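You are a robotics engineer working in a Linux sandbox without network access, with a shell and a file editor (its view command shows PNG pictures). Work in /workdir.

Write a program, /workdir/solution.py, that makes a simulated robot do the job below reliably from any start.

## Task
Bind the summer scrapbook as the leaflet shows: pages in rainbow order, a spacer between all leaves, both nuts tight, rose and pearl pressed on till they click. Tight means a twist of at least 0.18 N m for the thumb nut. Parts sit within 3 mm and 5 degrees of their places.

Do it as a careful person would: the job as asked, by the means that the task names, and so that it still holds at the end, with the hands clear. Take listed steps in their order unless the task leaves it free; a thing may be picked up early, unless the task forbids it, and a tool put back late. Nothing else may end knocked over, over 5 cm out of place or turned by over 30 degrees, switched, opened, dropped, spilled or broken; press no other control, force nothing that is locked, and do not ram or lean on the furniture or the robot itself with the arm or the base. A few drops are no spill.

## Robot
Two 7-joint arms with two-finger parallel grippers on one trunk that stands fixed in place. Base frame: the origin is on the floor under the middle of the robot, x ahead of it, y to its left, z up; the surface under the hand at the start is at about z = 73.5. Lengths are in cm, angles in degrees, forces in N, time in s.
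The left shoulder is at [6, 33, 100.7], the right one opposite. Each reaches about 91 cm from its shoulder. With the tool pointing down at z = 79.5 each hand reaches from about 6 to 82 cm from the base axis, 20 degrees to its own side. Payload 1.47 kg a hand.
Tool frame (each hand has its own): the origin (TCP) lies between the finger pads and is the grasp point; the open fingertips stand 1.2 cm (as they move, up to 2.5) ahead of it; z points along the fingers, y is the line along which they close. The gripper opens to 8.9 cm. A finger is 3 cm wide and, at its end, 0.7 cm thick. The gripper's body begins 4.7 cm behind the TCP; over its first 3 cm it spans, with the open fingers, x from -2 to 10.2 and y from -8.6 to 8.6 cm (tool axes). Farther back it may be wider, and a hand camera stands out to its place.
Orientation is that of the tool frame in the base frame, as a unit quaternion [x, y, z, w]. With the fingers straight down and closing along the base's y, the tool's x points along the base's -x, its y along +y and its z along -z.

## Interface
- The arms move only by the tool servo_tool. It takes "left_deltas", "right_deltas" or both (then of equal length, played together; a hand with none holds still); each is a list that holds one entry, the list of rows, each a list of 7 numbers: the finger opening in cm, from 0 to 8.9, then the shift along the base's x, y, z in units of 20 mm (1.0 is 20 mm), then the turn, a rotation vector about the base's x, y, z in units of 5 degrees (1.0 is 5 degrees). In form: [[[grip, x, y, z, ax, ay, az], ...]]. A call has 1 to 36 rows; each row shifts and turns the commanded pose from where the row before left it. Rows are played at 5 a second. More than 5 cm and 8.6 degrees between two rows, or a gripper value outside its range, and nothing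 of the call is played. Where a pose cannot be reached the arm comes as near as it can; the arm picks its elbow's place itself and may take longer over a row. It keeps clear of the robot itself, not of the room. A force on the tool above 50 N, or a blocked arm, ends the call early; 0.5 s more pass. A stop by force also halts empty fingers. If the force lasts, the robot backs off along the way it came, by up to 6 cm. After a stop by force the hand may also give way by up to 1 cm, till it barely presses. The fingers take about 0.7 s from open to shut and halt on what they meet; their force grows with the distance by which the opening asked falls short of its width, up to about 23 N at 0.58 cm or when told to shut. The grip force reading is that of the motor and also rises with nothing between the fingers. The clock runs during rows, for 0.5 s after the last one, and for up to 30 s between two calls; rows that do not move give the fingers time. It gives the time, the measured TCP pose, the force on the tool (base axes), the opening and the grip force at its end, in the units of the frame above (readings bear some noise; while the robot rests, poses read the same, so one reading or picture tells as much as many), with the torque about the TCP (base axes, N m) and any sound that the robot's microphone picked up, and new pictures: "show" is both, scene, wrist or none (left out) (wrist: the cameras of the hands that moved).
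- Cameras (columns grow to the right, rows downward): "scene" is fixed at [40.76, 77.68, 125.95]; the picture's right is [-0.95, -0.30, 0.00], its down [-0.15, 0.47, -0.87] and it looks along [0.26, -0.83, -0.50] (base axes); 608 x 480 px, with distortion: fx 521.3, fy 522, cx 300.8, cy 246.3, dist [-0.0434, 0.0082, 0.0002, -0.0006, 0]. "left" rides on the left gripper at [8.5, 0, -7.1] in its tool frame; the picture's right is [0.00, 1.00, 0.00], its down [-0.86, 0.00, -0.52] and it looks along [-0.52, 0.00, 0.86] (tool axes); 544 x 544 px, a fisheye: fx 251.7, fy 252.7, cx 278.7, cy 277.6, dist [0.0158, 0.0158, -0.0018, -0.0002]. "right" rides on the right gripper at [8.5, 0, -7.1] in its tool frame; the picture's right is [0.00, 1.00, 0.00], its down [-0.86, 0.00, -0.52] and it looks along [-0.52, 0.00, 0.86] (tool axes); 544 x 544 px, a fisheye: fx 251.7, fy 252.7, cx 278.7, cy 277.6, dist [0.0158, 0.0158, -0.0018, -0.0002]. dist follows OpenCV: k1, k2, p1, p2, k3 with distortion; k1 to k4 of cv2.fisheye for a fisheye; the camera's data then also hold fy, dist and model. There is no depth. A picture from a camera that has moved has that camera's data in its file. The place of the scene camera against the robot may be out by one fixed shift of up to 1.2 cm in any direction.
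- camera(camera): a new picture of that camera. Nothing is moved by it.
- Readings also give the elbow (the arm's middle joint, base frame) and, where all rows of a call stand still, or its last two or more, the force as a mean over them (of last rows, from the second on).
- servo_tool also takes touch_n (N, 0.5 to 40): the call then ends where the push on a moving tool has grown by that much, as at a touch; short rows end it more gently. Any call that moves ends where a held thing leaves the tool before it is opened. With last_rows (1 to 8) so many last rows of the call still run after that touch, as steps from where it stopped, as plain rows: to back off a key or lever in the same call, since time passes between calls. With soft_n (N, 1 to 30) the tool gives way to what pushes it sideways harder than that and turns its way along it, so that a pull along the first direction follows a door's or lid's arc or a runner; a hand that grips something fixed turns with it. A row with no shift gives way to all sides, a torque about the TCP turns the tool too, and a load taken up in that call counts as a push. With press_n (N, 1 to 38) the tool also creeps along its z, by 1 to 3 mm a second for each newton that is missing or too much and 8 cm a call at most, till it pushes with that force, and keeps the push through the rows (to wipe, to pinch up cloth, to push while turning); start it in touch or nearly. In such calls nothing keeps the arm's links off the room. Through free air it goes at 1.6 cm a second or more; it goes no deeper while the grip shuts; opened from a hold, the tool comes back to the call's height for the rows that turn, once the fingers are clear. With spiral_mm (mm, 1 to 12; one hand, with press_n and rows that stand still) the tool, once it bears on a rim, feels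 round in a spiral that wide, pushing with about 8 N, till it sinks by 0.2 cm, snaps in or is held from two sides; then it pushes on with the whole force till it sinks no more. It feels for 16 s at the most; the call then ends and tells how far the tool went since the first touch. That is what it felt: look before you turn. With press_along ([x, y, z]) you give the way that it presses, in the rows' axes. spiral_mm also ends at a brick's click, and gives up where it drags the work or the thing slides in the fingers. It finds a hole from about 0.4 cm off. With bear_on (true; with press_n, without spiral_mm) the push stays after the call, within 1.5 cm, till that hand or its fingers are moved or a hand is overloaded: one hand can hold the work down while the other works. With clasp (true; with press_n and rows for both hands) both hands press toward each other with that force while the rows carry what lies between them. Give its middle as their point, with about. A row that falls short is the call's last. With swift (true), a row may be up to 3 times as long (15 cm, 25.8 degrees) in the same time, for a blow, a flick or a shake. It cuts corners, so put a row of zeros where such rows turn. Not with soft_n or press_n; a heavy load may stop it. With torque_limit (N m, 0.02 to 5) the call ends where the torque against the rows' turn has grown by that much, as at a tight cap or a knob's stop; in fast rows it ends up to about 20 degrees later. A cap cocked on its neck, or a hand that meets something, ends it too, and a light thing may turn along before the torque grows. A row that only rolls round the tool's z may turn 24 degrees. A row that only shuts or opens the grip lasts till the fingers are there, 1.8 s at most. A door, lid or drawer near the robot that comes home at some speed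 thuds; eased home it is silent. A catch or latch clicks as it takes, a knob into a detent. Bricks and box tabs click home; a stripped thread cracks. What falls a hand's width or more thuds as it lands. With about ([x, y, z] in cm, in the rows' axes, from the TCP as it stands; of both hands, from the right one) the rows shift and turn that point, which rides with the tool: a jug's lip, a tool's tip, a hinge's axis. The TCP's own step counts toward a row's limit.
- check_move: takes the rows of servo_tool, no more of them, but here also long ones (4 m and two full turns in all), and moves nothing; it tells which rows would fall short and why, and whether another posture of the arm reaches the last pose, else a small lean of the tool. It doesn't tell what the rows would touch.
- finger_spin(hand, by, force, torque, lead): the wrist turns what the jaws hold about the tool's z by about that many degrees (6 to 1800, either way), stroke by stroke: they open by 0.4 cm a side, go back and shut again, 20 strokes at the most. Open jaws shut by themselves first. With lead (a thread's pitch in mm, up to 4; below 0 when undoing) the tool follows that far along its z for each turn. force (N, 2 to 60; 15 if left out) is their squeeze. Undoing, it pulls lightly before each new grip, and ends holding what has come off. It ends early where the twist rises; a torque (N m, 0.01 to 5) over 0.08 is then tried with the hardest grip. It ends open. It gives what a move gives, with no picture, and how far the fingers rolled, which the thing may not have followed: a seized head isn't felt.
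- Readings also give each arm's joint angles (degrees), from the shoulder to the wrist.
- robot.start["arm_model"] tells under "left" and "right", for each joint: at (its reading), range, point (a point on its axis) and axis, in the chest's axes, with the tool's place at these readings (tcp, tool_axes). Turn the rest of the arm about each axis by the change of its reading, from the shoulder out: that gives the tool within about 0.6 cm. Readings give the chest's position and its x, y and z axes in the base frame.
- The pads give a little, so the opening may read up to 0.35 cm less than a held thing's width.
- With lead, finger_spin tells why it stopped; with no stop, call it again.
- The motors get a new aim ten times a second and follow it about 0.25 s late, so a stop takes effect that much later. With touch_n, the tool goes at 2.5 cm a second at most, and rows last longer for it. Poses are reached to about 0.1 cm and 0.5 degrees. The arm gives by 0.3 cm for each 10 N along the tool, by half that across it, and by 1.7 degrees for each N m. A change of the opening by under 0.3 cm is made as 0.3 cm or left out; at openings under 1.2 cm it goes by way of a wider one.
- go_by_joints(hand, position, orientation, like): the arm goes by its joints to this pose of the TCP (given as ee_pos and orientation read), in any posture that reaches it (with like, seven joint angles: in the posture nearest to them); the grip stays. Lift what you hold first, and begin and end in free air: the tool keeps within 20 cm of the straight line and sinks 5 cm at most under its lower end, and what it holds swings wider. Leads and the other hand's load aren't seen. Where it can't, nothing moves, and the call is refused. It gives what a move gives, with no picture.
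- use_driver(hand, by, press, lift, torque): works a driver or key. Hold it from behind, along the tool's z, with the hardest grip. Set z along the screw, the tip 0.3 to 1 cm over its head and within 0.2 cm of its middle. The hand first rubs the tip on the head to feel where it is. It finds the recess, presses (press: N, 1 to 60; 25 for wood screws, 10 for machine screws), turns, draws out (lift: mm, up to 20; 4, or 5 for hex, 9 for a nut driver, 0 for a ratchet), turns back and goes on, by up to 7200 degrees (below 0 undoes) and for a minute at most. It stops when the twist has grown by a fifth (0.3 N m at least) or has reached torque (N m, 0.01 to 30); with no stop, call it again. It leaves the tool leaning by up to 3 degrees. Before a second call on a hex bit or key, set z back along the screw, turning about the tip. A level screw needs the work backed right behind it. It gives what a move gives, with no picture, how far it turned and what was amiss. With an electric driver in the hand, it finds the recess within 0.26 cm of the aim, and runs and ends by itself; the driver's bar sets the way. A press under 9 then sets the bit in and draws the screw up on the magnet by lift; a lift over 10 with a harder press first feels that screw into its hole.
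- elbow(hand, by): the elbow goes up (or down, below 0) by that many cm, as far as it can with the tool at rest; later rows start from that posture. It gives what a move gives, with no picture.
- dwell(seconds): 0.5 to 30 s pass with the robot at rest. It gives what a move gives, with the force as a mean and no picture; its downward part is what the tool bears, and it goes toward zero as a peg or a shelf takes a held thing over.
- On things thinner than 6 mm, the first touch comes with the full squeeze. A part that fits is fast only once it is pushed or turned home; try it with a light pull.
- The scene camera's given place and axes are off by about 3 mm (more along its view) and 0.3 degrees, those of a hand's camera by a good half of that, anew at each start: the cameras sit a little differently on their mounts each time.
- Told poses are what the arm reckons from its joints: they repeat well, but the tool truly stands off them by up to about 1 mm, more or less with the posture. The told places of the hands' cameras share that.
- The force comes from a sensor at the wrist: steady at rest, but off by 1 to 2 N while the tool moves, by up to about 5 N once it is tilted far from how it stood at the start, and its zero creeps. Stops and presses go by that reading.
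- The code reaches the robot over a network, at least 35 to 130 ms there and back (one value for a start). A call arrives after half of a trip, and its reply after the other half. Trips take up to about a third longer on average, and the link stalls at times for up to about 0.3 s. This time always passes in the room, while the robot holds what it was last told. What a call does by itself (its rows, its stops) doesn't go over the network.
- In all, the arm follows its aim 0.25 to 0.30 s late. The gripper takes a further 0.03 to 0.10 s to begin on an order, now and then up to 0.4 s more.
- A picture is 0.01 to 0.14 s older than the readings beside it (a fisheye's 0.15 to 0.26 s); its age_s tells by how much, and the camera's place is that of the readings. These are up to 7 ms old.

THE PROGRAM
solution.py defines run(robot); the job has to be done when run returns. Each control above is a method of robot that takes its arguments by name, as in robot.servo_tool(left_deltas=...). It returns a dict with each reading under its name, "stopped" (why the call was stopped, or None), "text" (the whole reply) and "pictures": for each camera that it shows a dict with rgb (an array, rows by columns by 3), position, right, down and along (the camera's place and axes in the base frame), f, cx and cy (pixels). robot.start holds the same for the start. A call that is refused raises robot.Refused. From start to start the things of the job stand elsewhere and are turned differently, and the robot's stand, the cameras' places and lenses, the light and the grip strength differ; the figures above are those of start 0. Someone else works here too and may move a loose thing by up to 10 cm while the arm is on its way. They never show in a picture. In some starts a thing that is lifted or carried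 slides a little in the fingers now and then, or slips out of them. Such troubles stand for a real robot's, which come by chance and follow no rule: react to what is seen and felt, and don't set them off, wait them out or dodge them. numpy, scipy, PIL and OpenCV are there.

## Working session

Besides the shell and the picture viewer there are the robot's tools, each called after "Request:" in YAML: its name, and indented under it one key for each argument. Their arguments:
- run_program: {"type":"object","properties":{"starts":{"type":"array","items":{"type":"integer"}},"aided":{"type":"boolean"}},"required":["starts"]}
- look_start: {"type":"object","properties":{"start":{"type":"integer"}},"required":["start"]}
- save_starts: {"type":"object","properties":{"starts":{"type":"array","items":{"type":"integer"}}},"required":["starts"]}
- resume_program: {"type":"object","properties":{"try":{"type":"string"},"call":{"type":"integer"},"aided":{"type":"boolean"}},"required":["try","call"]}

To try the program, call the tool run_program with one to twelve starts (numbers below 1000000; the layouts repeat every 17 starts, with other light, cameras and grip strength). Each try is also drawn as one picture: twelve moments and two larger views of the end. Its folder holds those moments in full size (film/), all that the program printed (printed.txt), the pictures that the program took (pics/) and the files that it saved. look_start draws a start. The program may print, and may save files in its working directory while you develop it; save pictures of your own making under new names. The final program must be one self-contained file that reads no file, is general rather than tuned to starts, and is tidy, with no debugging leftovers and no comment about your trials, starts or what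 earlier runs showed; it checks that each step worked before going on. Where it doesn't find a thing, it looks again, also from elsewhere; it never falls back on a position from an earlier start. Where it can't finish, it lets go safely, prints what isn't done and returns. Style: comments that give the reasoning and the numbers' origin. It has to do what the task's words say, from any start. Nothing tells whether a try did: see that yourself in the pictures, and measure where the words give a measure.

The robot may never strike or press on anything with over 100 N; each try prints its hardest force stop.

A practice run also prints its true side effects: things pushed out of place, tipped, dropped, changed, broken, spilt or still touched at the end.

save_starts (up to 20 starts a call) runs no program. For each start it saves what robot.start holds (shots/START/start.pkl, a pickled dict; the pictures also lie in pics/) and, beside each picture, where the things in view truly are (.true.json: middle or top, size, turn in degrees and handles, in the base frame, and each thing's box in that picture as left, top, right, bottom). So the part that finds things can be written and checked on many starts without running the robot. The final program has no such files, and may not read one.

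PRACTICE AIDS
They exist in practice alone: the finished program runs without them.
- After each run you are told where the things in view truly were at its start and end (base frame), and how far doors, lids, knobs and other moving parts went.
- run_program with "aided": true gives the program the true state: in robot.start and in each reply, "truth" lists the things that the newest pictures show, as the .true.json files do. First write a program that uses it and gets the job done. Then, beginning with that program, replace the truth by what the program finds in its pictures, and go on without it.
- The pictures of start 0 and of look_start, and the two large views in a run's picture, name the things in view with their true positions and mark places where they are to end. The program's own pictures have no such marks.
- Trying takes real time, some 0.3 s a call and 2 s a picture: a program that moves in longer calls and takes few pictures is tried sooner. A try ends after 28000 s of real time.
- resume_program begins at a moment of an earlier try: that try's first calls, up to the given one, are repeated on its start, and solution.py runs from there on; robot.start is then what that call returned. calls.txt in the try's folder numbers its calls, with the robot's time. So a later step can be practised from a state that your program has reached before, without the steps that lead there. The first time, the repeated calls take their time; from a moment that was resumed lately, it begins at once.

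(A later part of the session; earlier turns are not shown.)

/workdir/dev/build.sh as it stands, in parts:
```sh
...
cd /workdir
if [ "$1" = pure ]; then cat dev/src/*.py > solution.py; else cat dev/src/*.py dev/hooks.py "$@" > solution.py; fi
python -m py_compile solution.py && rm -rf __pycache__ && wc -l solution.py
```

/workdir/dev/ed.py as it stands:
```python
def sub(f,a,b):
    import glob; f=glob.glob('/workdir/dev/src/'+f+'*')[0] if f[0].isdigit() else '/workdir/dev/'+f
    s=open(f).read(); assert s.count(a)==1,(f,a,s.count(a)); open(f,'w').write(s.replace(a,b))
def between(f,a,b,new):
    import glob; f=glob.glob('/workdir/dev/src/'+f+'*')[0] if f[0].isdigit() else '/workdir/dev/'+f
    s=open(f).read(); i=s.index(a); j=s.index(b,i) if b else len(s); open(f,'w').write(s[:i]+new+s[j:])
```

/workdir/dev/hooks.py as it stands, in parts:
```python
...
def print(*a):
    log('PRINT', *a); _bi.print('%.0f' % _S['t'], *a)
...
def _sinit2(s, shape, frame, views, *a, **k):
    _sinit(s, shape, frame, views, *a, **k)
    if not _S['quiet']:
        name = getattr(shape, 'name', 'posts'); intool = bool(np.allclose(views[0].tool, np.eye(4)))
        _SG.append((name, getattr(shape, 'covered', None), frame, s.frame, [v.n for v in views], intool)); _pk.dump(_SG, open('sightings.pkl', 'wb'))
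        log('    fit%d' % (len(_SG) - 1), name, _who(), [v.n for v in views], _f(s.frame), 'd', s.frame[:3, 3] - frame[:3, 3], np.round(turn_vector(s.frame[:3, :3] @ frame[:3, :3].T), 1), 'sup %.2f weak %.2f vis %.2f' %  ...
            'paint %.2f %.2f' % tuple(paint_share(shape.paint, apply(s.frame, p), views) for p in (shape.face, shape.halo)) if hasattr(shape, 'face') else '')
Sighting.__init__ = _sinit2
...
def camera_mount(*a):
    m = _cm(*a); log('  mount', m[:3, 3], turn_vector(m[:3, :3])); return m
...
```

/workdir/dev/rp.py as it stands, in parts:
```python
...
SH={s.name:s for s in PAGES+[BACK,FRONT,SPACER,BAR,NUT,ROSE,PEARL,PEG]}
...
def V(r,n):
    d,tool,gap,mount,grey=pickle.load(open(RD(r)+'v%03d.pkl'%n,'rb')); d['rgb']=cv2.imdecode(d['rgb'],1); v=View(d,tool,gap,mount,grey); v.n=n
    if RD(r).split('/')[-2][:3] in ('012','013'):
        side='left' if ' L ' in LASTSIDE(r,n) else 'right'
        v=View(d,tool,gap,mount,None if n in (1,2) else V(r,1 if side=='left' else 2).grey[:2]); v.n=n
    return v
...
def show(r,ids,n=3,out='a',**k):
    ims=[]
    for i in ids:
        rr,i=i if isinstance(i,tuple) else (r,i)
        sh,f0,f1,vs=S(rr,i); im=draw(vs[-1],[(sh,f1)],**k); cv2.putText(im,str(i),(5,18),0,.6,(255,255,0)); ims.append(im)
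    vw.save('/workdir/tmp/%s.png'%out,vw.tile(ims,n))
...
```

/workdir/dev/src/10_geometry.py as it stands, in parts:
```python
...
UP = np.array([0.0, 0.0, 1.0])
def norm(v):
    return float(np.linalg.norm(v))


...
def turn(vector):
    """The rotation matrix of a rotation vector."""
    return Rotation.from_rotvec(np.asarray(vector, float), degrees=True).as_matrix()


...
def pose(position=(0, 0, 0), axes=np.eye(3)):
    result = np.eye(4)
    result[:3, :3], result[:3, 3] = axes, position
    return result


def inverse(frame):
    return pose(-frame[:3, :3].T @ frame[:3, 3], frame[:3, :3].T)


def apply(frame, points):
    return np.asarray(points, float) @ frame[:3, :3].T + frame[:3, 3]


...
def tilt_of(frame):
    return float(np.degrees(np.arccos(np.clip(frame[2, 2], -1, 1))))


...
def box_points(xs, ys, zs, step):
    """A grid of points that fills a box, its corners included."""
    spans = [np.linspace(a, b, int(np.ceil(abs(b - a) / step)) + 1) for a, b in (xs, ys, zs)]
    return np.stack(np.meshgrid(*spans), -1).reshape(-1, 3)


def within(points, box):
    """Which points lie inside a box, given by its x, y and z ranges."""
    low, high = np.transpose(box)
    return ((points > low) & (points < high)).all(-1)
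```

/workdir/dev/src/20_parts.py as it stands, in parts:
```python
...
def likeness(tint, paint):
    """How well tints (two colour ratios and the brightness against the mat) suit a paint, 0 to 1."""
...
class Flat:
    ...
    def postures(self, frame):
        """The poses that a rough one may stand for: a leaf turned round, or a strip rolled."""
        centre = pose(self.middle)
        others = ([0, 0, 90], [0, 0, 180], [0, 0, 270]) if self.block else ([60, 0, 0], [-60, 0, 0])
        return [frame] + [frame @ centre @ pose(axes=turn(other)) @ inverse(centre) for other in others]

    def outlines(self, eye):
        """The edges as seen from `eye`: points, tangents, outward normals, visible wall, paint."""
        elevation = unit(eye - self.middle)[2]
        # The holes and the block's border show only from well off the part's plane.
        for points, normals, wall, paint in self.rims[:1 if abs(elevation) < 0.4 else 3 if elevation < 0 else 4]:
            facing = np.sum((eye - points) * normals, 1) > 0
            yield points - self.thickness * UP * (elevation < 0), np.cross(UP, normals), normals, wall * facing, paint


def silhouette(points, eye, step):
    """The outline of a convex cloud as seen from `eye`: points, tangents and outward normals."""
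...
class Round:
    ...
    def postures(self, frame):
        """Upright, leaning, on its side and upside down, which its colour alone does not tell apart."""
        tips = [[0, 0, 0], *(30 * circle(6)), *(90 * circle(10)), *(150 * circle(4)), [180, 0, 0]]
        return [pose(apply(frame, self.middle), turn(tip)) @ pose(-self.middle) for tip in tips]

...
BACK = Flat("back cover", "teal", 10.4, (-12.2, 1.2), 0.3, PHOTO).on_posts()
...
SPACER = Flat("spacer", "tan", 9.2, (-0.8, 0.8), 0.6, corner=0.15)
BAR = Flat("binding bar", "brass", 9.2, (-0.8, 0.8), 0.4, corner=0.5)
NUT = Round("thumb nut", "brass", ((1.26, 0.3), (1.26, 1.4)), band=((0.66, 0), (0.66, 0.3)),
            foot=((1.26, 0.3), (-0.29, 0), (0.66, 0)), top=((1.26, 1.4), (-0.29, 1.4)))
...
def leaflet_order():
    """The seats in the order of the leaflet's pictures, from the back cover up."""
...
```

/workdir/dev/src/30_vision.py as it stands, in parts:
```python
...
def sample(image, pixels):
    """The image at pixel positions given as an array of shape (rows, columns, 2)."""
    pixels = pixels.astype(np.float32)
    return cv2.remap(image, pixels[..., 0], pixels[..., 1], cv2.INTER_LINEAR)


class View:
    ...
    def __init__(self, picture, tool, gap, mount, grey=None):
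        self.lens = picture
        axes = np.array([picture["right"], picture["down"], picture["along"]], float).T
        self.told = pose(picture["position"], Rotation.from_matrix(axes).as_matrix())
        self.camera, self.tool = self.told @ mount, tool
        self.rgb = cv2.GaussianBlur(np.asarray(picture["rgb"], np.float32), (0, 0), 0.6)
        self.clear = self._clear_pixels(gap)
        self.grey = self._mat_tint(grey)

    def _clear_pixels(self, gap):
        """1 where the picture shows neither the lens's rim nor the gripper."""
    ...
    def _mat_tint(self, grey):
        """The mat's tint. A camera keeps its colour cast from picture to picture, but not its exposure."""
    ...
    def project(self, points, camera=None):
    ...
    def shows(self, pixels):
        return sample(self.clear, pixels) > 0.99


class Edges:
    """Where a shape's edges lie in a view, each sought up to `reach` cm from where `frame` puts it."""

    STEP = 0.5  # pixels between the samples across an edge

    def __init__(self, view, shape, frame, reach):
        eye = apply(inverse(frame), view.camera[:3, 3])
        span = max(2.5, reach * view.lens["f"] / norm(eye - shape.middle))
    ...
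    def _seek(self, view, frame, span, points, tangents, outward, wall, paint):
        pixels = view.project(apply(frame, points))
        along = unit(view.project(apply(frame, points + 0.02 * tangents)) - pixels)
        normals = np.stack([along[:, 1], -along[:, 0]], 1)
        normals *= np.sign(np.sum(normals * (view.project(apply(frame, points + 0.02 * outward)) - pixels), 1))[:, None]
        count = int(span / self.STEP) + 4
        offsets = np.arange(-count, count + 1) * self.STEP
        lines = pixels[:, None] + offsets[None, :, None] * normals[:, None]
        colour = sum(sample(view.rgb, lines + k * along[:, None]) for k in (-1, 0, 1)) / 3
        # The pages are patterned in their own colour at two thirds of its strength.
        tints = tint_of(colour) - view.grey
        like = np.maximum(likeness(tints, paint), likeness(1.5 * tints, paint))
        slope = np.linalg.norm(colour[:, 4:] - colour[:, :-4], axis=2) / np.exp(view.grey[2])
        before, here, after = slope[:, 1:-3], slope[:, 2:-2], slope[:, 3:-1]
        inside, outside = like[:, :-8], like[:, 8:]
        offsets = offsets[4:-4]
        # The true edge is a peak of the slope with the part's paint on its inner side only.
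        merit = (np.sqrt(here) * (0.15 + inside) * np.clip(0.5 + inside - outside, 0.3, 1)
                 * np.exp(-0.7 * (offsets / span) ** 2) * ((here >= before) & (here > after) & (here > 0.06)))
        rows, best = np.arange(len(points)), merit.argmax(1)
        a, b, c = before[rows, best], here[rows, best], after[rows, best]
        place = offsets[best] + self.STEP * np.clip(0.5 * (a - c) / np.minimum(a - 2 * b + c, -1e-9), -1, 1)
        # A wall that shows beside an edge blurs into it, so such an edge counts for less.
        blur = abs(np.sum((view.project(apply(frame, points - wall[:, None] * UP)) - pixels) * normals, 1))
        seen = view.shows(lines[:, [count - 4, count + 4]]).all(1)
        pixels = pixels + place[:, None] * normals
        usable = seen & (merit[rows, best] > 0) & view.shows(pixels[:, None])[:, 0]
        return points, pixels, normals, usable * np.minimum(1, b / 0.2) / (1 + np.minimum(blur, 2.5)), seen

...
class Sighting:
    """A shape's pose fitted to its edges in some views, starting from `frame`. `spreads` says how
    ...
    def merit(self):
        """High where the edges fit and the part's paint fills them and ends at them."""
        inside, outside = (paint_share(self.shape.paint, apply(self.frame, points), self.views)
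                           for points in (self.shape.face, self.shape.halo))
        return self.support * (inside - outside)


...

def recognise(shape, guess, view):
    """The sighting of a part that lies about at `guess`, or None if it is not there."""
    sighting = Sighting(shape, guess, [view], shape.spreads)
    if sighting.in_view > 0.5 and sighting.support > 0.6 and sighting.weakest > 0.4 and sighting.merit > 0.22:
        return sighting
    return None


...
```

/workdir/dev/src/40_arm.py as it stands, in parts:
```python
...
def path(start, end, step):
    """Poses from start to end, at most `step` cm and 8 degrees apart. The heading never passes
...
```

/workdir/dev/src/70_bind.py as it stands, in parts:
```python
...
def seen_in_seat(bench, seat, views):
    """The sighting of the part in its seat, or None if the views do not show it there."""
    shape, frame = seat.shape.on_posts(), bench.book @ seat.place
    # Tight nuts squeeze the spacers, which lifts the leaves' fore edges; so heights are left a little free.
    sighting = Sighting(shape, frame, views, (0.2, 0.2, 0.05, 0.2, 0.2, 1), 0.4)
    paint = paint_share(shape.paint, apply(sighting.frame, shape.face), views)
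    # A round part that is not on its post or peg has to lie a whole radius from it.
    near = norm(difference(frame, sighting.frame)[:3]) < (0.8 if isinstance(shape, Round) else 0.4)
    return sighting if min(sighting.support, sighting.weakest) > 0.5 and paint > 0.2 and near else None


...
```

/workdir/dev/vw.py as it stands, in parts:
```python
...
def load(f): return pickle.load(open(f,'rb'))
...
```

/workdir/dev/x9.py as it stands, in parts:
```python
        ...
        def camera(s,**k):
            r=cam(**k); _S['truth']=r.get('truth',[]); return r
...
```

```bash
cd /workdir/dev; cat > e1.py <<'E'
from ed import *
sub('30','''        self.grey = self._mat_tint(grey)
''','''        self.grey = self._mat_tint(grey)
        self.roof = None  # the frame of the book's uppermost leaf, where that may hide a part
''')
sub('30','''        return sample(self.clear, pixels) > 0.99
''','''        return sample(self.clear, pixels) > 0.99

    def hides(self, points):
        """Which points lie behind the book: the lines of sight to them pass through its uppermost leaf."""
        if self.roof is None:
            return np.zeros(len(points), bool)
        eye, points = (apply(inverse(self.roof), p) for p in (self.camera[:3, 3], points))
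        crossings = eye + (points - eye) * eye[2] / (eye[2] - points[:, 2:])
        return (points[:, 2] < -0.6) & within(crossings[:, :2], (BACK.xs, BACK.ys))
''')
sub('30','''        seen = view.shows(lines[:, [count - 4, count + 4]]).all(1)
''','''        seen = view.shows(lines[:, [count - 4, count + 4]]).all(1) & ~view.hides(apply(frame, points))
''')
between('30','''        inside, outside = (paint_share(self.shape.paint''','def recognise(','''        cloud, paint = apply(self.frame, self.shape.cloud), self.shape.paint
        outlines = [silhouette(cloud, view.camera[:3, 3], 0.3) for view in self.views]
        outside = paint_share(paint, [points + 0.6 * normals for points, _, normals in outlines], self.views)
        return self.support * (self.painted - outside)

    @property
    def painted(self):
        return paint_share(self.shape.paint, [apply(self.frame, self.shape.face)] * len(self.views), self.views)


def paint_share(paint, point_sets, views):
    """How many of the points, each set in its own view, show that paint, 0 to 1."""
    tints = []
    for points, view in zip(point_sets, views):
        pixels = view.project(points)[None]
        tints.append(view.tints(pixels)[view.shows(pixels) & ~view.hides(points)])
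    like = likeness(np.vstack(tints), paint)
    return float(like.mean()) if len(like) else 0.0


''')
sub('70','''    paint = paint_share(shape.paint, apply(sighting.frame, shape.face), views)
''','')
sub('70','and paint > 0.2 and','and sighting.painted > 0.2 and')
sub('20','''else ([60, 0, 0], [-60, 0, 0])''','''else ([45, 0, 0], [90, 0, 0], [135, 0, 0])''')
sub('20','''        # The holes and the block's border show only from well off the part's plane.
        for points, normals, wall, paint in self.rims[:1 if abs(elevation) < 0.4 else 3 if elevation < 0 else 4]:
''','''        if abs(elevation) < 0.55:
            # So nearly edge on, neither holes nor block show. The two ends are judged on their own.
            outline = silhouette(box_points(self.xs, self.ys, (-self.thickness, 0), 20), eye, 0.2)
            x = outline[0][:, 0] / (self.xs[1] - 0.5)
            for part in (abs(x) <= 1, x < -1, x > 1):
                yield *(some[part] for some in outline), np.zeros(part.sum()), self.paint
            return
        for points, normals, wall, paint in self.rims[:3 if elevation < 0 else 4]:
''')
sub('hooks.py',"""'paint %.2f %.2f' % tuple(paint_share(shape.paint, apply(s.frame, p), views) for p in (shape.face, shape.halo)) if""","""'paint %.2f' % s.painted if""")
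E
python e1.py; cat > ds2.py <<'E'
from rp import *
import multiprocessing as mp
cv2.setNumThreads(1)
D=pickle.load(open('ds.pkl','rb')); seats=list(leaflet_order())
def views(o):
    vs=[V(o['r'],n) for n in o['ns']]; pl=([np.eye(4)]+[s.place for s in seats[:o['filled']] if s.shape.block])[-1]
    for v in vs: v.roof=o['book']@pl
    return vs
def truths(o):
    t=[p for p,_ in o['found']]
    if o['r']=='041_start63' and o['ns'][0]>=73: t.append(np.array([60.5,-6.5,75.3]))
    if o['r']=='041_start71' and o['ns'][0]>=145: t.append(np.array([55.4,-14.5,75.6] if o['ns'][0]<160 else [60.1,-11.3,75.6]))
    if o['r']=='039_start67' and 176<=o['ns'][0]<=196: t.append(np.array([64.8,17.1,75.2]))
    return t
def one(i):
    o=D[i]; sh=SH[o['name']]; vs=views(o); res=[]
    for ro in o['rough']:
        m=apply(ro,sh.middle); x,y,z=apply(inverse(o['book']),m)
        if sh in (SPACER,NUT) and abs(y)<1.5 and abs(x)<4.5 and (sh is NUT and z>5 or sh is SPACER): continue
        pos=any(norm((m-t)[:2])<1.5 for t in truths(o))
        if not pos and (i%NEG): continue
        s=best_fit(sh,ro,vs); res.append((i,pos,s.middle,tilt_of(s.frame),s.support,s.weakest,s.merit,s.in_view,s.bottom,s.frame))
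    return res
NEG=int(sys.argv[1]) if len(sys.argv)>1 else 1
if __name__=='__main__':
    with mp.Pool(2) as p: R=sum(p.map(one,range(len(D)),4),[])
    pickle.dump(R,open('ds_res.pkl','wb'))
E
cat > ds3.py <<'E'
import pickle,numpy as np
D=pickle.load(open('ds.pkl','rb')); R=pickle.load(open('ds_res.pkl','rb'))
def f(r): return '%d %s v%d %s t%.0f s%.2f w%.2f m%.2f v%.1f b%.1f'%(r[0],D[r[0]]['r'][:3]+D[r[0]]['r'][-2:],D[r[0]]['ns'][0],np.round(r[2],1),*r[3:9])
for name in ('spacer','binding bar','thumb nut','rose','pearl','page'):
    P=sorted([r for r in R if name in D[r[0]]['name'] and r[1]],key=lambda r:r[4]+r[6]); N=sorted([r for r in R if name in D[r[0]]['name'] and not r[1] and r[7]>0.35],key=lambda r:-r[4]-r[6])
    seen=set(); P=[r for r in P[::-1] if (r[0],round(r[2][0]/4),round(r[2][1]/4)) not in seen and not seen.add((r[0],round(r[2][0]/4),round(r[2][1]/4)))][::-1]
    print(name,len(P),len(N))
    for k in range(6 if name in('spacer','thumb nut','pearl') else 3): print('  +',f(P[k]).ljust(70),'-',f(N[k]) if k<len(N) else '')
E
python - <<'E'
import sys; sys.path.insert(0,'/workdir/dev')
from ed import *
between('30','def identify(','def camera_mount(','''def best_fit(shape, rough, views):
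    """The best of the sightings that a rough pose may lead to."""
    def best_first(frames, reach):
        fits = [Sighting(shape, frame, views, (1, 1, 1, 15, 15, 15), reach) for frame in frames]
        return sorted(fits, key=lambda s: -s.evidence - s.merit / 2 - 0.03 * s.frame[2, 2])

    frames = [s.frame for s in best_first(shape.postures(rough), 0.8)[:4]]
    if shape in (SPACER, BAR):  # a strip's two faces are alike
        frames = [f if f[2, 2] > 0 else f @ pose(-shape.thickness * UP, turn([180, 0, 0])) for f in frames]
    return best_first(frames, 0.5)[0]


def identify(shape, rough, views):
    """The sighting that a rough pose leads to, or None if it was a look-alike."""
    best = best_fit(shape, rough, views)
    # A free fit to chance edges reaches a support of nearly 0.7; a leaf, though, is told by its paint.
    return best if best.support > (0.6 if shape.block else 0.7) and best.weakest > 0.4 and best.merit > 0.15 else None


''')
E
export OMP_NUM_THREADS=1 OPENBLAS_NUM_THREADS=1; time python ds2.py 1 && python ds3.py
```

```text
spacer 14 222
  + 139 04163 v167 [60.6 -6.2 76.1] t51 s0.88 w0.88 m0.06 v0.5 b74.4       - 135 04163 v147 [67.5 21.7 73.9] t87 s0.93 w0.74 m0.41 v0.4 b72.0
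  + 128 04163 v103 [60.4 -7.  75.5] t79 s0.81 w0.69 m0.26 v0.8 b74.6       - 57 03967 v92 [57.2  4.9 74.9] t74 s0.77 w0.12 m0.29 v0.9 b73.8
  + 133 04163 v137 [60.4 -6.9 75.4] t91 s0.71 w0.72 m0.46 v0.6 b74.3       - 49 03967 v33 [57.3 27.9 75. ] t77 s0.75 w0.24 m0.30 v0.9 b74.0
  + 131 04163 v126 [60.4 -6.9 75.3] t83 s0.85 w0.82 m0.39 v0.8 b74.4       - 187 04186 v86 [52.1 14.3 74.3] t55 s0.68 w0.70 m0.34 v0.7 b73.0
  + 127 04163 v97 [60.5 -6.2 75.4] t87 s0.94 w0.87 m0.37 v0.6 b74.5        - 56 03967 v87 [59.2 -4.6 75. ] t90 s0.81 w0.83 m0.20 v0.8 b74.2
  + 140 04163 v172 [60.5 -6.2 75.2] t87 s0.87 w0.85 m0.55 v0.9 b74.3       - 186 04186 v80 [52.2 38.2 74. ] t82 s0.76 w0.40 m0.24 v0.8 b72.0
binding bar 17 37
  + 74 03967 v186 [64.7 16.8 75.3] t90 s0.89 w0.68 m0.43 v1.0 b74.5        - 79 03967 v216 [67.3 -6.7 76.4] t50 s0.79 w0.74 m0.40 v0.4 b75.3
  + 73 03967 v181 [64.6 16.9 75.3] t90 s0.90 w0.57 m0.43 v1.0 b74.5        - 29 03757 v103 [ 62.2 -17.1  76.9] t54 s0.89 w0.72 m0.15 v0.8 b76.0
  + 76 03967 v196 [64.6 16.9 75.3] t90 s0.89 w0.57 m0.44 v1.0 b74.5        - 78 03967 v209 [66.7 -8.3 77.3] t60 s0.87 w0.79 m0.12 v0.8 b76.4
thumb nut 49 51
  + 109 04067 v231 [56.2  9.6 76.6] t122 s0.62 w0.55 m0.20 v1.0 b75.2      - 106 04067 v209 [81.5 16.6 75.1] t1 s1.00 w1.00 m0.92 v1.0 b74.4
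  + 0 03044 v4 [67.5  2.4 77. ] t77 s0.58 w0.49 m0.38 v1.0 b75.7           - 107 04067 v214 [81.5 16.5 75.2] t1 s0.99 w0.99 m0.87 v0.7 b74.5
  + 123 04067 v342 [57.   9.1 75.8] t90 s0.72 w0.42 m0.50 v1.0 b74.5       - 105 04067 v202 [81.5 16.6 75.2] t1 s1.00 w1.00 m0.82 v1.0 b74.5
  + 144 04164 v129 [61.  28.5 75.1] t177 s0.76 w0.40 m0.48 v1.0 b74.3      - 22 03755 v249 [60.2 14.2 75. ] t0 s1.00 w1.00 m0.80 v0.6 b74.3
  + 116 04067 v285 [55.8  9.4 75.7] t85 s0.79 w0.57 m0.48 v1.0 b74.4       - 23 03755 v272 [60.1 14.3 74.9] t1 s1.00 w1.00 m0.79 v0.6 b74.2
  + 1 03044 v9 [67.7  2.2 75.8] t92 s0.81 w0.67 m0.46 v1.0 b74.5           - 21 03755 v216 [60.1 14.2 75. ] t1 s1.00 w1.00 m0.72 v1.0 b74.3
rose 15 7
  + 36 03865 v124 [ 80.3 -33.1  74.7] t35 s0.84 w0.84 m0.69 v1.0 b73.4     - 102 04067 v179 [59.8  7.8 75.6] t88 s0.86 w0.83 m0.77 v1.0 b74.4
  + 103 04067 v184 [59.7  8.  75.6] t86 s0.80 w0.80 m0.74 v1.0 b74.4       - 102 04067 v179 [59.7  8.1 75.6] t11 s0.64 w0.64 m0.50 v1.0 b74.6
  + 33 03859 v112 [ 78.4 -24.3  75.3] t5 s0.83 w0.83 m0.73 v1.0 b74.4      - 33 03859 v112 [ 87.5 -13.1  79.7] t140 s0.76 w0.00 m0.01 v0.5 b78.6
pearl 40 216
  + 153 04171 v160 [ 60.2 -11.1  75.8] t42 s0.71 w0.71 m0.35 v0.8 b74.4    - 125 04162 v128 [ 50.2 -63.1  84.7] t27 s0.76 w0.00 m0.17 v0.4 b83.4
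  + 156 04171 v183 [ 60.1 -11.1  75.7] t35 s0.73 w0.73 m0.41 v0.6 b74.4    - 4 03248 v20 [ 88.5 -19.1  75.3] t80 s0.60 w0.51 m0.24 v0.6 b74.0
  + 157 04171 v192 [ 60.1 -11.1  75.9] t38 s0.69 w0.69 m0.48 v0.9 b74.6    - 4 03248 v20 [ 89.9 -27.6  74.8] t97 s0.72 w0.59 m0.13 v0.6 b73.6
  + 155 04171 v170 [ 60.1 -11.   75.9] t60 s0.73 w0.73 m0.45 v0.8 b74.5    - 44 03872 v140 [68.2 -3.1 80.9] t159 s0.68 w0.42 m0.14 v1.0 b80.0
  + 152 04171 v154 [ 55.4 -14.4  75.8] t59 s0.68 w0.68 m0.52 v1.0 b74.4    - 37 03865 v152 [ 48.7 -28.1  80. ] t51 s0.60 w0.00 m0.22 v0.5 b78.6
  + 154 04171 v165 [ 60.1 -11.   76. ] t57 s0.73 w0.73 m0.50 v0.9 b74.6    - 44 03872 v140 [69.5 -3.5 81.5] t23 s0.62 w0.62 m0.19 v0.9 b80.3
page 9 1
  + 2 03145 v0 [ 60.5 -10.9  78.8] t59 s0.83 w0.72 m0.51 v0.9 b74.5        - 31 03758 v33 [69.5 -7.9 75.1] t92 s0.51 w0.00 m0.07 v0.4 b68.5
  + 27 03757 v26 [ 62.9 -17.2  79.2] t38 s0.94 w0.90 m0.64 v1.0 b74.5      - 
  + 13 03752 v73 [62.4 13.4 77.2] t24 s0.95 w0.93 m0.69 v1.0 b74.4         - 
real	6m51.968s
user	13m29.867s
sys	0m0.418s
```

```bash
cd /workdir/dev; ls; wc -l src/*; cat src/30_vision*
```

```text
base.py
build.sh
ds.pkl
ds.py
ds2.py
ds3.py
ds_res.pkl
e1.py
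ed.py
ev.sh
h1.py
h2.py
hooks.py
idv.py
lg.sh
mkst.py
mounts.pkl
nl.sh
rng.py
rp.py
src
src_bak1
src_bak2
src_bak3
src_bak4
st.py
st23.py
stats.py
stx.py
t1.py
t10.py
t11.py
t12.py
t2.py
t3.py
t4.py
t5.py
t6.py
t7.py
t8.py
t9.py
tc.py
tl.py
vw.py
x1.py
x10.py
x11.py
x2.py
x3.py
x4.py
x5.py
x6.py
x7.py
x8.py
x9.py
   11 src/05_head.py
  112 src/10_geometry.py
   40 src/15_gripper.py
  233 src/20_parts.py
  367 src/30_vision.py
  131 src/40_arm.py
  219 src/50_bench.py
  168 src/60_hold.py
  173 src/65_pick.py
  137 src/70_bind.py
  108 src/75_fasten.py
   24 src/85_run.py
 1723 total
# ---------------------------------------------------------------------------
# Seeing: a template search finds a part, a fit of its edges gives its pose.
# ---------------------------------------------------------------------------

def tint_of(rgb):
    level = np.log(rgb + 4.0)
    return np.stack([level[..., 0] - level[..., 1], level[..., 2] - level[..., 1], level.mean(-1)], -1)


def sample(image, pixels):
    """The image at pixel positions given as an array of shape (rows, columns, 2)."""
    pixels = pixels.astype(np.float32)
    return cv2.remap(image, pixels[..., 0], pixels[..., 1], cv2.INTER_LINEAR)


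class View:
    """A picture of a hand camera. `mount` corrects the camera's told place."""

    def __init__(self, picture, tool, gap, mount, grey=None):
        self.lens = picture
        axes = np.array([picture["right"], picture["down"], picture["along"]], float).T
        self.told = pose(picture["position"], Rotation.from_matrix(axes).as_matrix())
        self.camera, self.tool = self.told @ mount, tool
        self.rgb = cv2.GaussianBlur(np.asarray(picture["rgb"], np.float32), (0, 0), 0.6)
        self.clear = self._clear_pixels(gap)
        self.grey = self._mat_tint(grey)
        self.roof = None  # the frame of the book's uppermost leaf, where that may hide a part

    def _clear_pixels(self, gap):
        """1 where the picture shows neither the lens's rim nor the gripper."""
        clear = np.zeros(self.rgb.shape[:2], np.uint8)
        cv2.circle(clear, (int(self.lens["cx"]), int(self.lens["cy"])), int(1.1 * self.lens["f"]), 1, -1)
        for box in gripper_boxes(gap):
            pixels = self.project(apply(self.tool, box_points(*box, 2.0)))
            cv2.fillConvexPoly(clear, cv2.convexHull(pixels.astype(np.int32)), 0)
        return clear.astype(np.float32)

    def _mat_tint(self, grey):
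        """The mat's tint. A camera keeps its colour cast from picture to picture, but not its exposure."""
        x, y, _ = self.tool[:3, 3]
        pixels = self.project(box_points((x - 16, x + 16), (y - 16, y + 16), (MAT_Z, MAT_Z), 0.25))[:, None]
        tints = tint_of(sample(self.rgb, pixels))[self.shows(pixels)]
        if grey is None:
            # The mat has the commonest tint under the hand among those that a cast can explain.
            steps = np.linspace(-0.2, 0.2, 41)
            counts = np.histogram2d(tints[:, 0], tints[:, 1], [steps, steps])[0]
            grey = steps[list(np.unravel_index(cv2.GaussianBlur(counts, (0, 0), 2).argmax(), counts.shape))] + 0.005
        near = np.linalg.norm(tints[:, :2] - grey, axis=1) < 0.04
        # With no mat in sight, the wood stands in for it; it is about a third lighter.
        return np.append(grey, np.median(tints[near, 2]) if near.mean() > 0.05 else np.median(tints[:, 2]) - 0.3)

    def from_tool(self):
        """The same picture with the tool's frame as the world, to measure a held thing."""
        view = copy.copy(self)
        view.camera, view.tool = inverse(self.tool) @ self.camera, np.eye(4)
        return view

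    def project(self, points, camera=None):
        x, y, z = np.moveaxis(apply(inverse(self.camera if camera is None else camera), points), -1, 0)
        off_axis = np.hypot(x, y) + 1e-9
        angle = np.minimum(np.arctan2(off_axis, z), 1.7)
        k, square = self.lens["dist"], angle ** 2
        scale = angle * (1 + square * (k[0] + square * (k[1] + square * (k[2] + square * k[3])))) / off_axis
        return np.stack([self.lens["cx"] + self.lens["f"] * x * scale,
                         self.lens["cy"] + self.lens["fy"] * y * scale], -1)

    def tints(self, pixels):
        return tint_of(sample(self.rgb, pixels)) - self.grey

    def shows(self, pixels):
        return sample(self.clear, pixels) > 0.99

    def hides(self, points):
        """Which points lie behind the book: the lines of sight to them pass through its uppermost leaf."""
        if self.roof is None:
            return np.zeros(len(points), bool)
        eye, points = (apply(inverse(self.roof), p) for p in (self.camera[:3, 3], points))
        crossings = eye + (points - eye) * eye[2] / (eye[2] - points[:, 2:])
        return (points[:, 2] < -0.6) & within(crossings[:, :2], (BACK.xs, BACK.ys))


class Edges:
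    """Where a shape's edges lie in a view, each sought up to `reach` cm from where `frame` puts it."""

    STEP = 0.5  # pixels between the samples across an edge

    def __init__(self, view, shape, frame, reach):
        eye = apply(inverse(frame), view.camera[:3, 3])
        span = max(2.5, reach * view.lens["f"] / norm(eye - shape.middle))
        # A block's white border has a second edge 3 mm inside, so it serves only for the fine fit.
        found = [self._seek(view, frame, span, *outline) for outline in shape.outlines(eye)
                 if len(outline[0]) and (reach < 0.13 or outline[-1] != "white")]
        self.view, self.rim = view, np.repeat(np.arange(len(found)), [len(f[0]) for f in found])
        self.points, self.pixels, self.normals, self.weights, self.seen = (np.concatenate(f) for f in zip(*found))

    def _seek(self, view, frame, span, points, tangents, outward, wall, paint):
        pixels = view.project(apply(frame, points))
        along = unit(view.project(apply(frame, points + 0.02 * tangents)) - pixels)
        normals = np.stack([along[:, 1], -along[:, 0]], 1)
        normals *= np.sign(np.sum(normals * (view.project(apply(frame, points + 0.02 * outward)) - pixels), 1))[:, None]
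        count = int(span / self.STEP) + 4
        offsets = np.arange(-count, count + 1) * self.STEP
        lines = pixels[:, None] + offsets[None, :, None] * normals[:, None]
        colour = sum(sample(view.rgb, lines + k * along[:, None]) for k in (-1, 0, 1)) / 3
        # The pages are patterned in their own colour at two thirds of its strength.
        tints = tint_of(colour) - view.grey
        like = np.maximum(likeness(tints, paint), likeness(1.5 * tints, paint))
        slope = np.linalg.norm(colour[:, 4:] - colour[:, :-4], axis=2) / np.exp(view.grey[2])
        before, here, after = slope[:, 1:-3], slope[:, 2:-2], slope[:, 3:-1]
        inside, outside = like[:, :-8], like[:, 8:]
        offsets = offsets[4:-4]
        # The true edge is a peak of the slope with the part's paint on its inner side only.
        merit = (np.sqrt(here) * (0.15 + inside) * np.clip(0.5 + inside - outside, 0.3, 1)
                 * np.exp(-0.7 * (offsets / span) ** 2) * ((here >= before) & (here > after) & (here > 0.06)))
        rows, best = np.arange(len(points)), merit.argmax(1)
        a, b, c = before[rows, best], here[rows, best], after[rows, best]
        place = offsets[best] + self.STEP * np.clip(0.5 * (a - c) / np.minimum(a - 2 * b + c, -1e-9), -1, 1)
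        # A wall that shows beside an edge blurs into it, so such an edge counts for less.
        blur = abs(np.sum((view.project(apply(frame, points - wall[:, None] * UP)) - pixels) * normals, 1))
        seen = view.shows(lines[:, [count - 4, count + 4]]).all(1) & ~view.hides(apply(frame, points))
        pixels = pixels + place[:, None] * normals
        usable = seen & (merit[rows, best] > 0) & view.shows(pixels[:, None])[:, 0]
        return points, pixels, normals, usable * np.minimum(1, b / 0.2) / (1 + np.minimum(blur, 2.5)), seen

    def misses(self, frame, camera=None):
        """By how many pixels each found edge lies outside the shape's."""
        return np.sum((self.pixels - self.view.project(apply(frame, self.points), camera)) * self.normals, 1)


def solve(misses, weights, start, spreads, width):
    """Robust Gauss-Newton. Misses far over `width` pixels are outliers; `spreads` is how far
    each unknown is expected to lie from zero."""
    x = np.array(start, float)
    for _ in range(3):
        miss = misses(x)
        slopes = np.stack([(misses(x + step) - miss) / 1e-3 for step in 1e-3 * np.eye(len(x))], 1)
        trust = weights ** 2 / (1 + (miss / width) ** 2) ** 2
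        x -= np.linalg.solve(slopes.T @ (slopes * trust[:, None]) + np.diag(spreads ** -2.0),
                             slopes.T @ (trust * miss) + x / spreads ** 2)
    return x


class Sighting:
    """A shape's pose fitted to its edges in some views, starting from `frame`. `spreads` says how
    far it may shift (x, y, z) and turn (about x, y, z); `reach` how far off the guess may be."""

    def __init__(self, shape, frame, views, spreads, reach=0.6):
        centre = pose(shape.middle)

        def moved(x):
            return nudged(frame @ centre, x) @ inverse(centre)

        # The seventh unknown is how many pixels blur and glare have grown the shape all round.
        x, spreads = np.zeros(7), np.append(spreads, 0.15)
        for share, width in ((1, 8), (0.7, 4), (0.4, 2), (0.2, 1.2), (0.1, 1)):
            edges = [Edges(view, shape, moved(x), share * reach) for view in views]
            weights = np.concatenate([e.weights for e in edges])

            def misses(x):
                return np.concatenate([e.misses(moved(x)) for e in edges]) - x[6]

            x = solve(misses, weights, x, spreads, width)
        seen, rim = np.concatenate([e.seen for e in edges]), np.concatenate([e.rim for e in edges])
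        fits = (weights > 0) & (abs(misses(x)) < 1.3)
        self.shape, self.frame, self.views = shape, moved(x), views
        self.in_view = seen.mean()
        self.support = fits.sum() / max(seen.sum(), 1)
        self.weakest = min((fits[seen & (rim == i)].mean() for i in set(rim) if seen[rim == i].mean() > 0.5), default=0)
        # Each rim in each view counts for or against the pose, as it fits better or worse than by chance.
        rim = np.concatenate([e.rim + 10 * i for i, e in enumerate(edges)])
        self.evidence = sum(fits[seen & (rim == i)].mean() - 0.6 for i in set(rim[seen])) / len(views)

    @property
    def middle(self):
        return apply(self.frame, self.shape.middle)

    @property
    def bottom(self):
        return apply(self.frame, self.shape.cloud)[:, 2].min()

    def merit(self):
        """High where the edges fit and the part's paint fills them and ends at them."""
        cloud, paint = apply(self.frame, self.shape.cloud), self.shape.paint
        outlines = [silhouette(cloud, view.camera[:3, 3], 0.3) for view in self.views]
        outside = paint_share(paint, [points + 0.6 * normals for points, _, normals in outlines], self.views)
        return self.support * (self.painted - outside)

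    @property
    def painted(self):
        return paint_share(self.shape.paint, [apply(self.frame, self.shape.face)] * len(self.views), self.views)


def paint_share(paint, point_sets, views):
    """How many of the points, each set in its own view, show that paint, 0 to 1."""
    tints = []
    for points, view in zip(point_sets, views):
        pixels = view.project(points)[None]
        tints.append(view.tints(pixels)[view.shows(pixels) & ~view.hides(points)])
    like = likeness(np.vstack(tints), paint)
    return float(like.mean()) if len(like) else 0.0


def recognise(shape, guess, view):
    """The sighting of a part that lies about at `guess`, or None if it is not there."""
    sighting = Sighting(shape, guess, [view], shape.spreads)
    if sighting.in_view > 0.5 and sighting.support > 0.6 and sighting.weakest > 0.4 and sighting.merit > 0.22:
        return sighting
    return None


def is_mat(tints):
    return (np.linalg.norm(tints[..., :2], axis=-1) < 0.07) & (tints[..., 2] < 0.28)


def bare_share(points, views):
    """How many of the points lie over bare mat, 0 to 1. What stands nearby hides it from some sides only."""
    pixels = [view.project(points * [1, 1, 0] + MAT_Z * UP)[:, None] for view in views]
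    shown = [view.shows(p) for view, p in zip(views, pixels)]
    return np.mean(sum(is_mat(view.tints(p)) & s for view, p, s in zip(views, pixels, shown)) > 0.3 * sum(shown))


class TopView:
    """A view laid flat on the level plane at height z; rows run along x, columns along y."""

    def __init__(self, view, centre, half, z, cell=0.2):
        self.cell, self.z, self.corner = cell, z, np.asarray(centre[:2]) - half
        steps = np.arange(int(2 * half / cell) + 1) * cell
        x, y = np.meshgrid(self.corner[0] + steps, self.corner[1] + steps, indexing="ij")
        self.points = np.stack([x, y, np.full_like(x, z)], -1)
        pixels = view.project(self.points)
        self.rgb, self.shown = sample(view.rgb, pixels), view.shows(pixels)
        self.tints = tint_of(self.rgb) - view.grey
        self.rgb = self.rgb / np.float32(np.exp(view.grey[2]))

    def edge_field(self):
        """Each edge's direction as a doubled angle, so that light to dark equals dark to light."""
        gx, gy = (cv2.Sobel(self.rgb, cv2.CV_32F, *order) / 8 for order in ((0, 1), (1, 0)))
        field = np.stack([(gx * gx - gy * gy).sum(2), (2 * gx * gy).sum(2)], -1)
        field /= (gx * gx + gy * gy).sum(2)[..., None] + 0.1 ** 2
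        inner = cv2.erode(self.shown.astype(np.uint8), np.ones((3, 3), np.uint8))
        return cv2.GaussianBlur(field * inner[..., None], (0, 0), 0.8)


def likely_poses(shape, view, centre, half, z, count):
    """Level poses, with the middle at height z near `centre`, whose paint and outline suit the view."""
    top = TopView(view, centre, half + shape.radius + 0.4, z)
    like = (likeness(top.tints, shape.paint) * top.shown).astype(np.float32)
    if (like > 0.4).sum() < len(shape.face):
        return []
    layers = [like, *np.moveaxis(top.edge_field(), -1, 0).copy()]
    rims = list(shape.outlines(shape.middle + 100 * UP))
    rim, outward = (np.vstack([r[i] for r in rims]) for i in (0, 2))
    size = int(shape.radius / top.cell) + 4

    def stamp(points, values, axes):
        cells = np.rint((points - shape.middle) @ axes.T / top.cell).astype(int) + size
        kernel = np.zeros((2 * size + 1,) * 2, np.float32)
        np.add.at(kernel, (cells[:, 0], cells[:, 1]), values / len(points))
        return kernel

    scores = []
    for yaw in shape.yaws:
        axes = turn(UP * yaw)
        nx, ny, _ = (outward @ axes.T).T
        kernels = (stamp(shape.face, 1.0, axes) - stamp(shape.halo, 0.6, axes),
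                   stamp(rim, nx * nx - ny * ny, axes), stamp(rim, 2 * nx * ny, axes))
        paint, *lines = (cv2.filter2D(layer, -1, kernel, borderType=cv2.BORDER_CONSTANT)
                         for layer, kernel in zip(layers, kernels))
        scores.append(np.maximum(paint, 0) * (0.15 + np.maximum(sum(lines), 0)))
    score, which = np.max(scores, 0), np.argmax(scores, 0)
    score[(abs(top.points[..., :2] - centre[:2]) > half).any(-1)] = 0
    poses = []
    while len(poses) < count and score.max() > 0.05:
        cell = np.unravel_index(score.argmax(), score.shape)
        frame = pose(top.points[cell], turn(UP * shape.yaws[which[cell]])) @ pose(-shape.middle)
        poses.append(frame)
        x, y, _ = np.moveaxis(apply(inverse(frame), top.points), -1, 0)
        score[(abs(x) < shape.xs[1] + 0.4) & (y > shape.ys[0] - 0.4) & (y < shape.ys[1] + 0.4)] = 0
    return poses


def rough_poses(shape, views, cells):
    """Poses in any attitude, somewhere in the cells, that the part's paint suggests in all the views."""
    maps = [cv2.GaussianBlur(likeness(tint_of(view.rgb) - view.grey, shape.paint).astype(np.float32), (0, 0), 1.5)
            for view in views]

    def paint(points):
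        pixels = [view.project(points) for view in views]
        shown = [view.shows(p) for view, p in zip(views, pixels)]
        return sum(sample(m, p) * s for m, p, s in zip(maps, pixels, shown)) / np.maximum(sum(shown), 2)

    def contrast(places, turns):
        inside, outside = (paint(places[:, None] + (p[::len(p) // 60 + 1] - shape.middle) @ turns.transpose(0, 2, 1))
                           for p in (shape.face, shape.halo))
        return inside.mean(1) - 0.6 * outside.mean(1)

    dice = np.random.default_rng(0)
    for _ in range(6):
        weights = np.concatenate([paint(some[None])[0] for some in np.array_split(cells, 4)]).astype(float) ** 4
        if weights.max() < 0.3 ** 4:
            return
        # Random poses are laid through the painted places, and the best of them climb to a better fit.
        turns = Rotation.random(6000, dice).as_matrix()
        turns[turns[:, 2, 2] < 0] *= [1, -1, -1]
        anchors = dice.choice(shape.face - shape.middle, len(turns))
        places = dice.choice(cells, len(turns), p=weights / weights.sum()) - (turns @ anchors[..., None])[..., 0]
        scores = contrast(places, turns)
        for keep, stride in [(600, 1.0)] * 10 + [(200, 0.6)] * 20 + [(60, 0.25)] * 30:
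            best = np.argsort(-scores)[:keep]
            places, turns, scores = places[best], turns[best], scores[best]
            new_places = places + dice.normal(0, 0.5 * stride, places.shape)
            new_turns = turn(dice.normal(0, 12 * stride, places.shape)) @ turns
            new_scores = contrast(new_places, new_turns)
            better = new_scores > scores
            places[better], turns[better], scores[better] = new_places[better], new_turns[better], new_scores[better]
        frame = pose(places[scores.argmax()], turns[scores.argmax()]) @ pose(-shape.middle)
        if scores.max() > 0.15:
            yield frame
        # Its paint is wiped from the maps, so that the next round finds something else.
        for view, painted in zip(views, maps):
            pixels = view.project(apply(frame, np.vstack([shape.cloud, shape.halo])))
            cv2.fillConvexPoly(painted, cv2.convexHull(pixels.astype(np.int32)), 0)


def best_fit(shape, rough, views):
    """The best of the sightings that a rough pose may lead to."""
    def best_first(frames, reach):
        fits = [Sighting(shape, frame, views, (1, 1, 1, 15, 15, 15), reach) for frame in frames]
        return sorted(fits, key=lambda s: -s.evidence - s.merit / 2 - 0.03 * s.frame[2, 2])

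    frames = [s.frame for s in best_first(shape.postures(rough), 0.8)[:4]]
    if shape in (SPACER, BAR):  # a strip's two faces are alike
        frames = [f if f[2, 2] > 0 else f @ pose(-shape.thickness * UP, turn([180, 0, 0])) for f in frames]
    return best_first(frames, 0.5)[0]


def identify(shape, rough, views):
    """The sighting that a rough pose leads to, or None if it was a look-alike."""
    best = best_fit(shape, rough, views)
    # A free fit to chance edges reaches a support of nearly 0.7; a leaf, though, is told by its paint.
    return best if best.support > (0.6 if shape.block else 0.7) and best.weakest > 0.4 and best.merit > 0.15 else None


def camera_mount(sightings, views):
    """The correction of a camera's told place under which all views agree on where the parts lie."""
    x = np.zeros(7 + 6 * len(sightings))
    # The mount is said to be off by about 2 mm and 0.2 degrees.
    spreads = np.array([0.2] * 6 + [0.15] + [2, 2, 2, 5, 5, 5] * len(sightings))

    def frames(x):
        return [nudged(s.frame, step) for s, step in zip(sightings, x[7:].reshape(-1, 6))]

    for reach, width in ((0.6, 8), (0.4, 4), (0.25, 2), (0.1, 1), (0.1, 1)):
        for view in views:
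            view.camera = view.told @ nudged(np.eye(4), x)
        edges = [[Edges(view, s.shape, frame, reach) for view in views] for s, frame in zip(sightings, frames(x))]

        def misses(x):
            mount = nudged(np.eye(4), x)
            return np.concatenate([e.misses(frame, e.view.told @ mount)
                                   for row, frame in zip(edges, frames(x)) for e in row]) - x[6]

        x = solve(misses, np.concatenate([e.weights for row in edges for e in row]), x, spreads, width)
    return nudged(np.eye(4), x)
```

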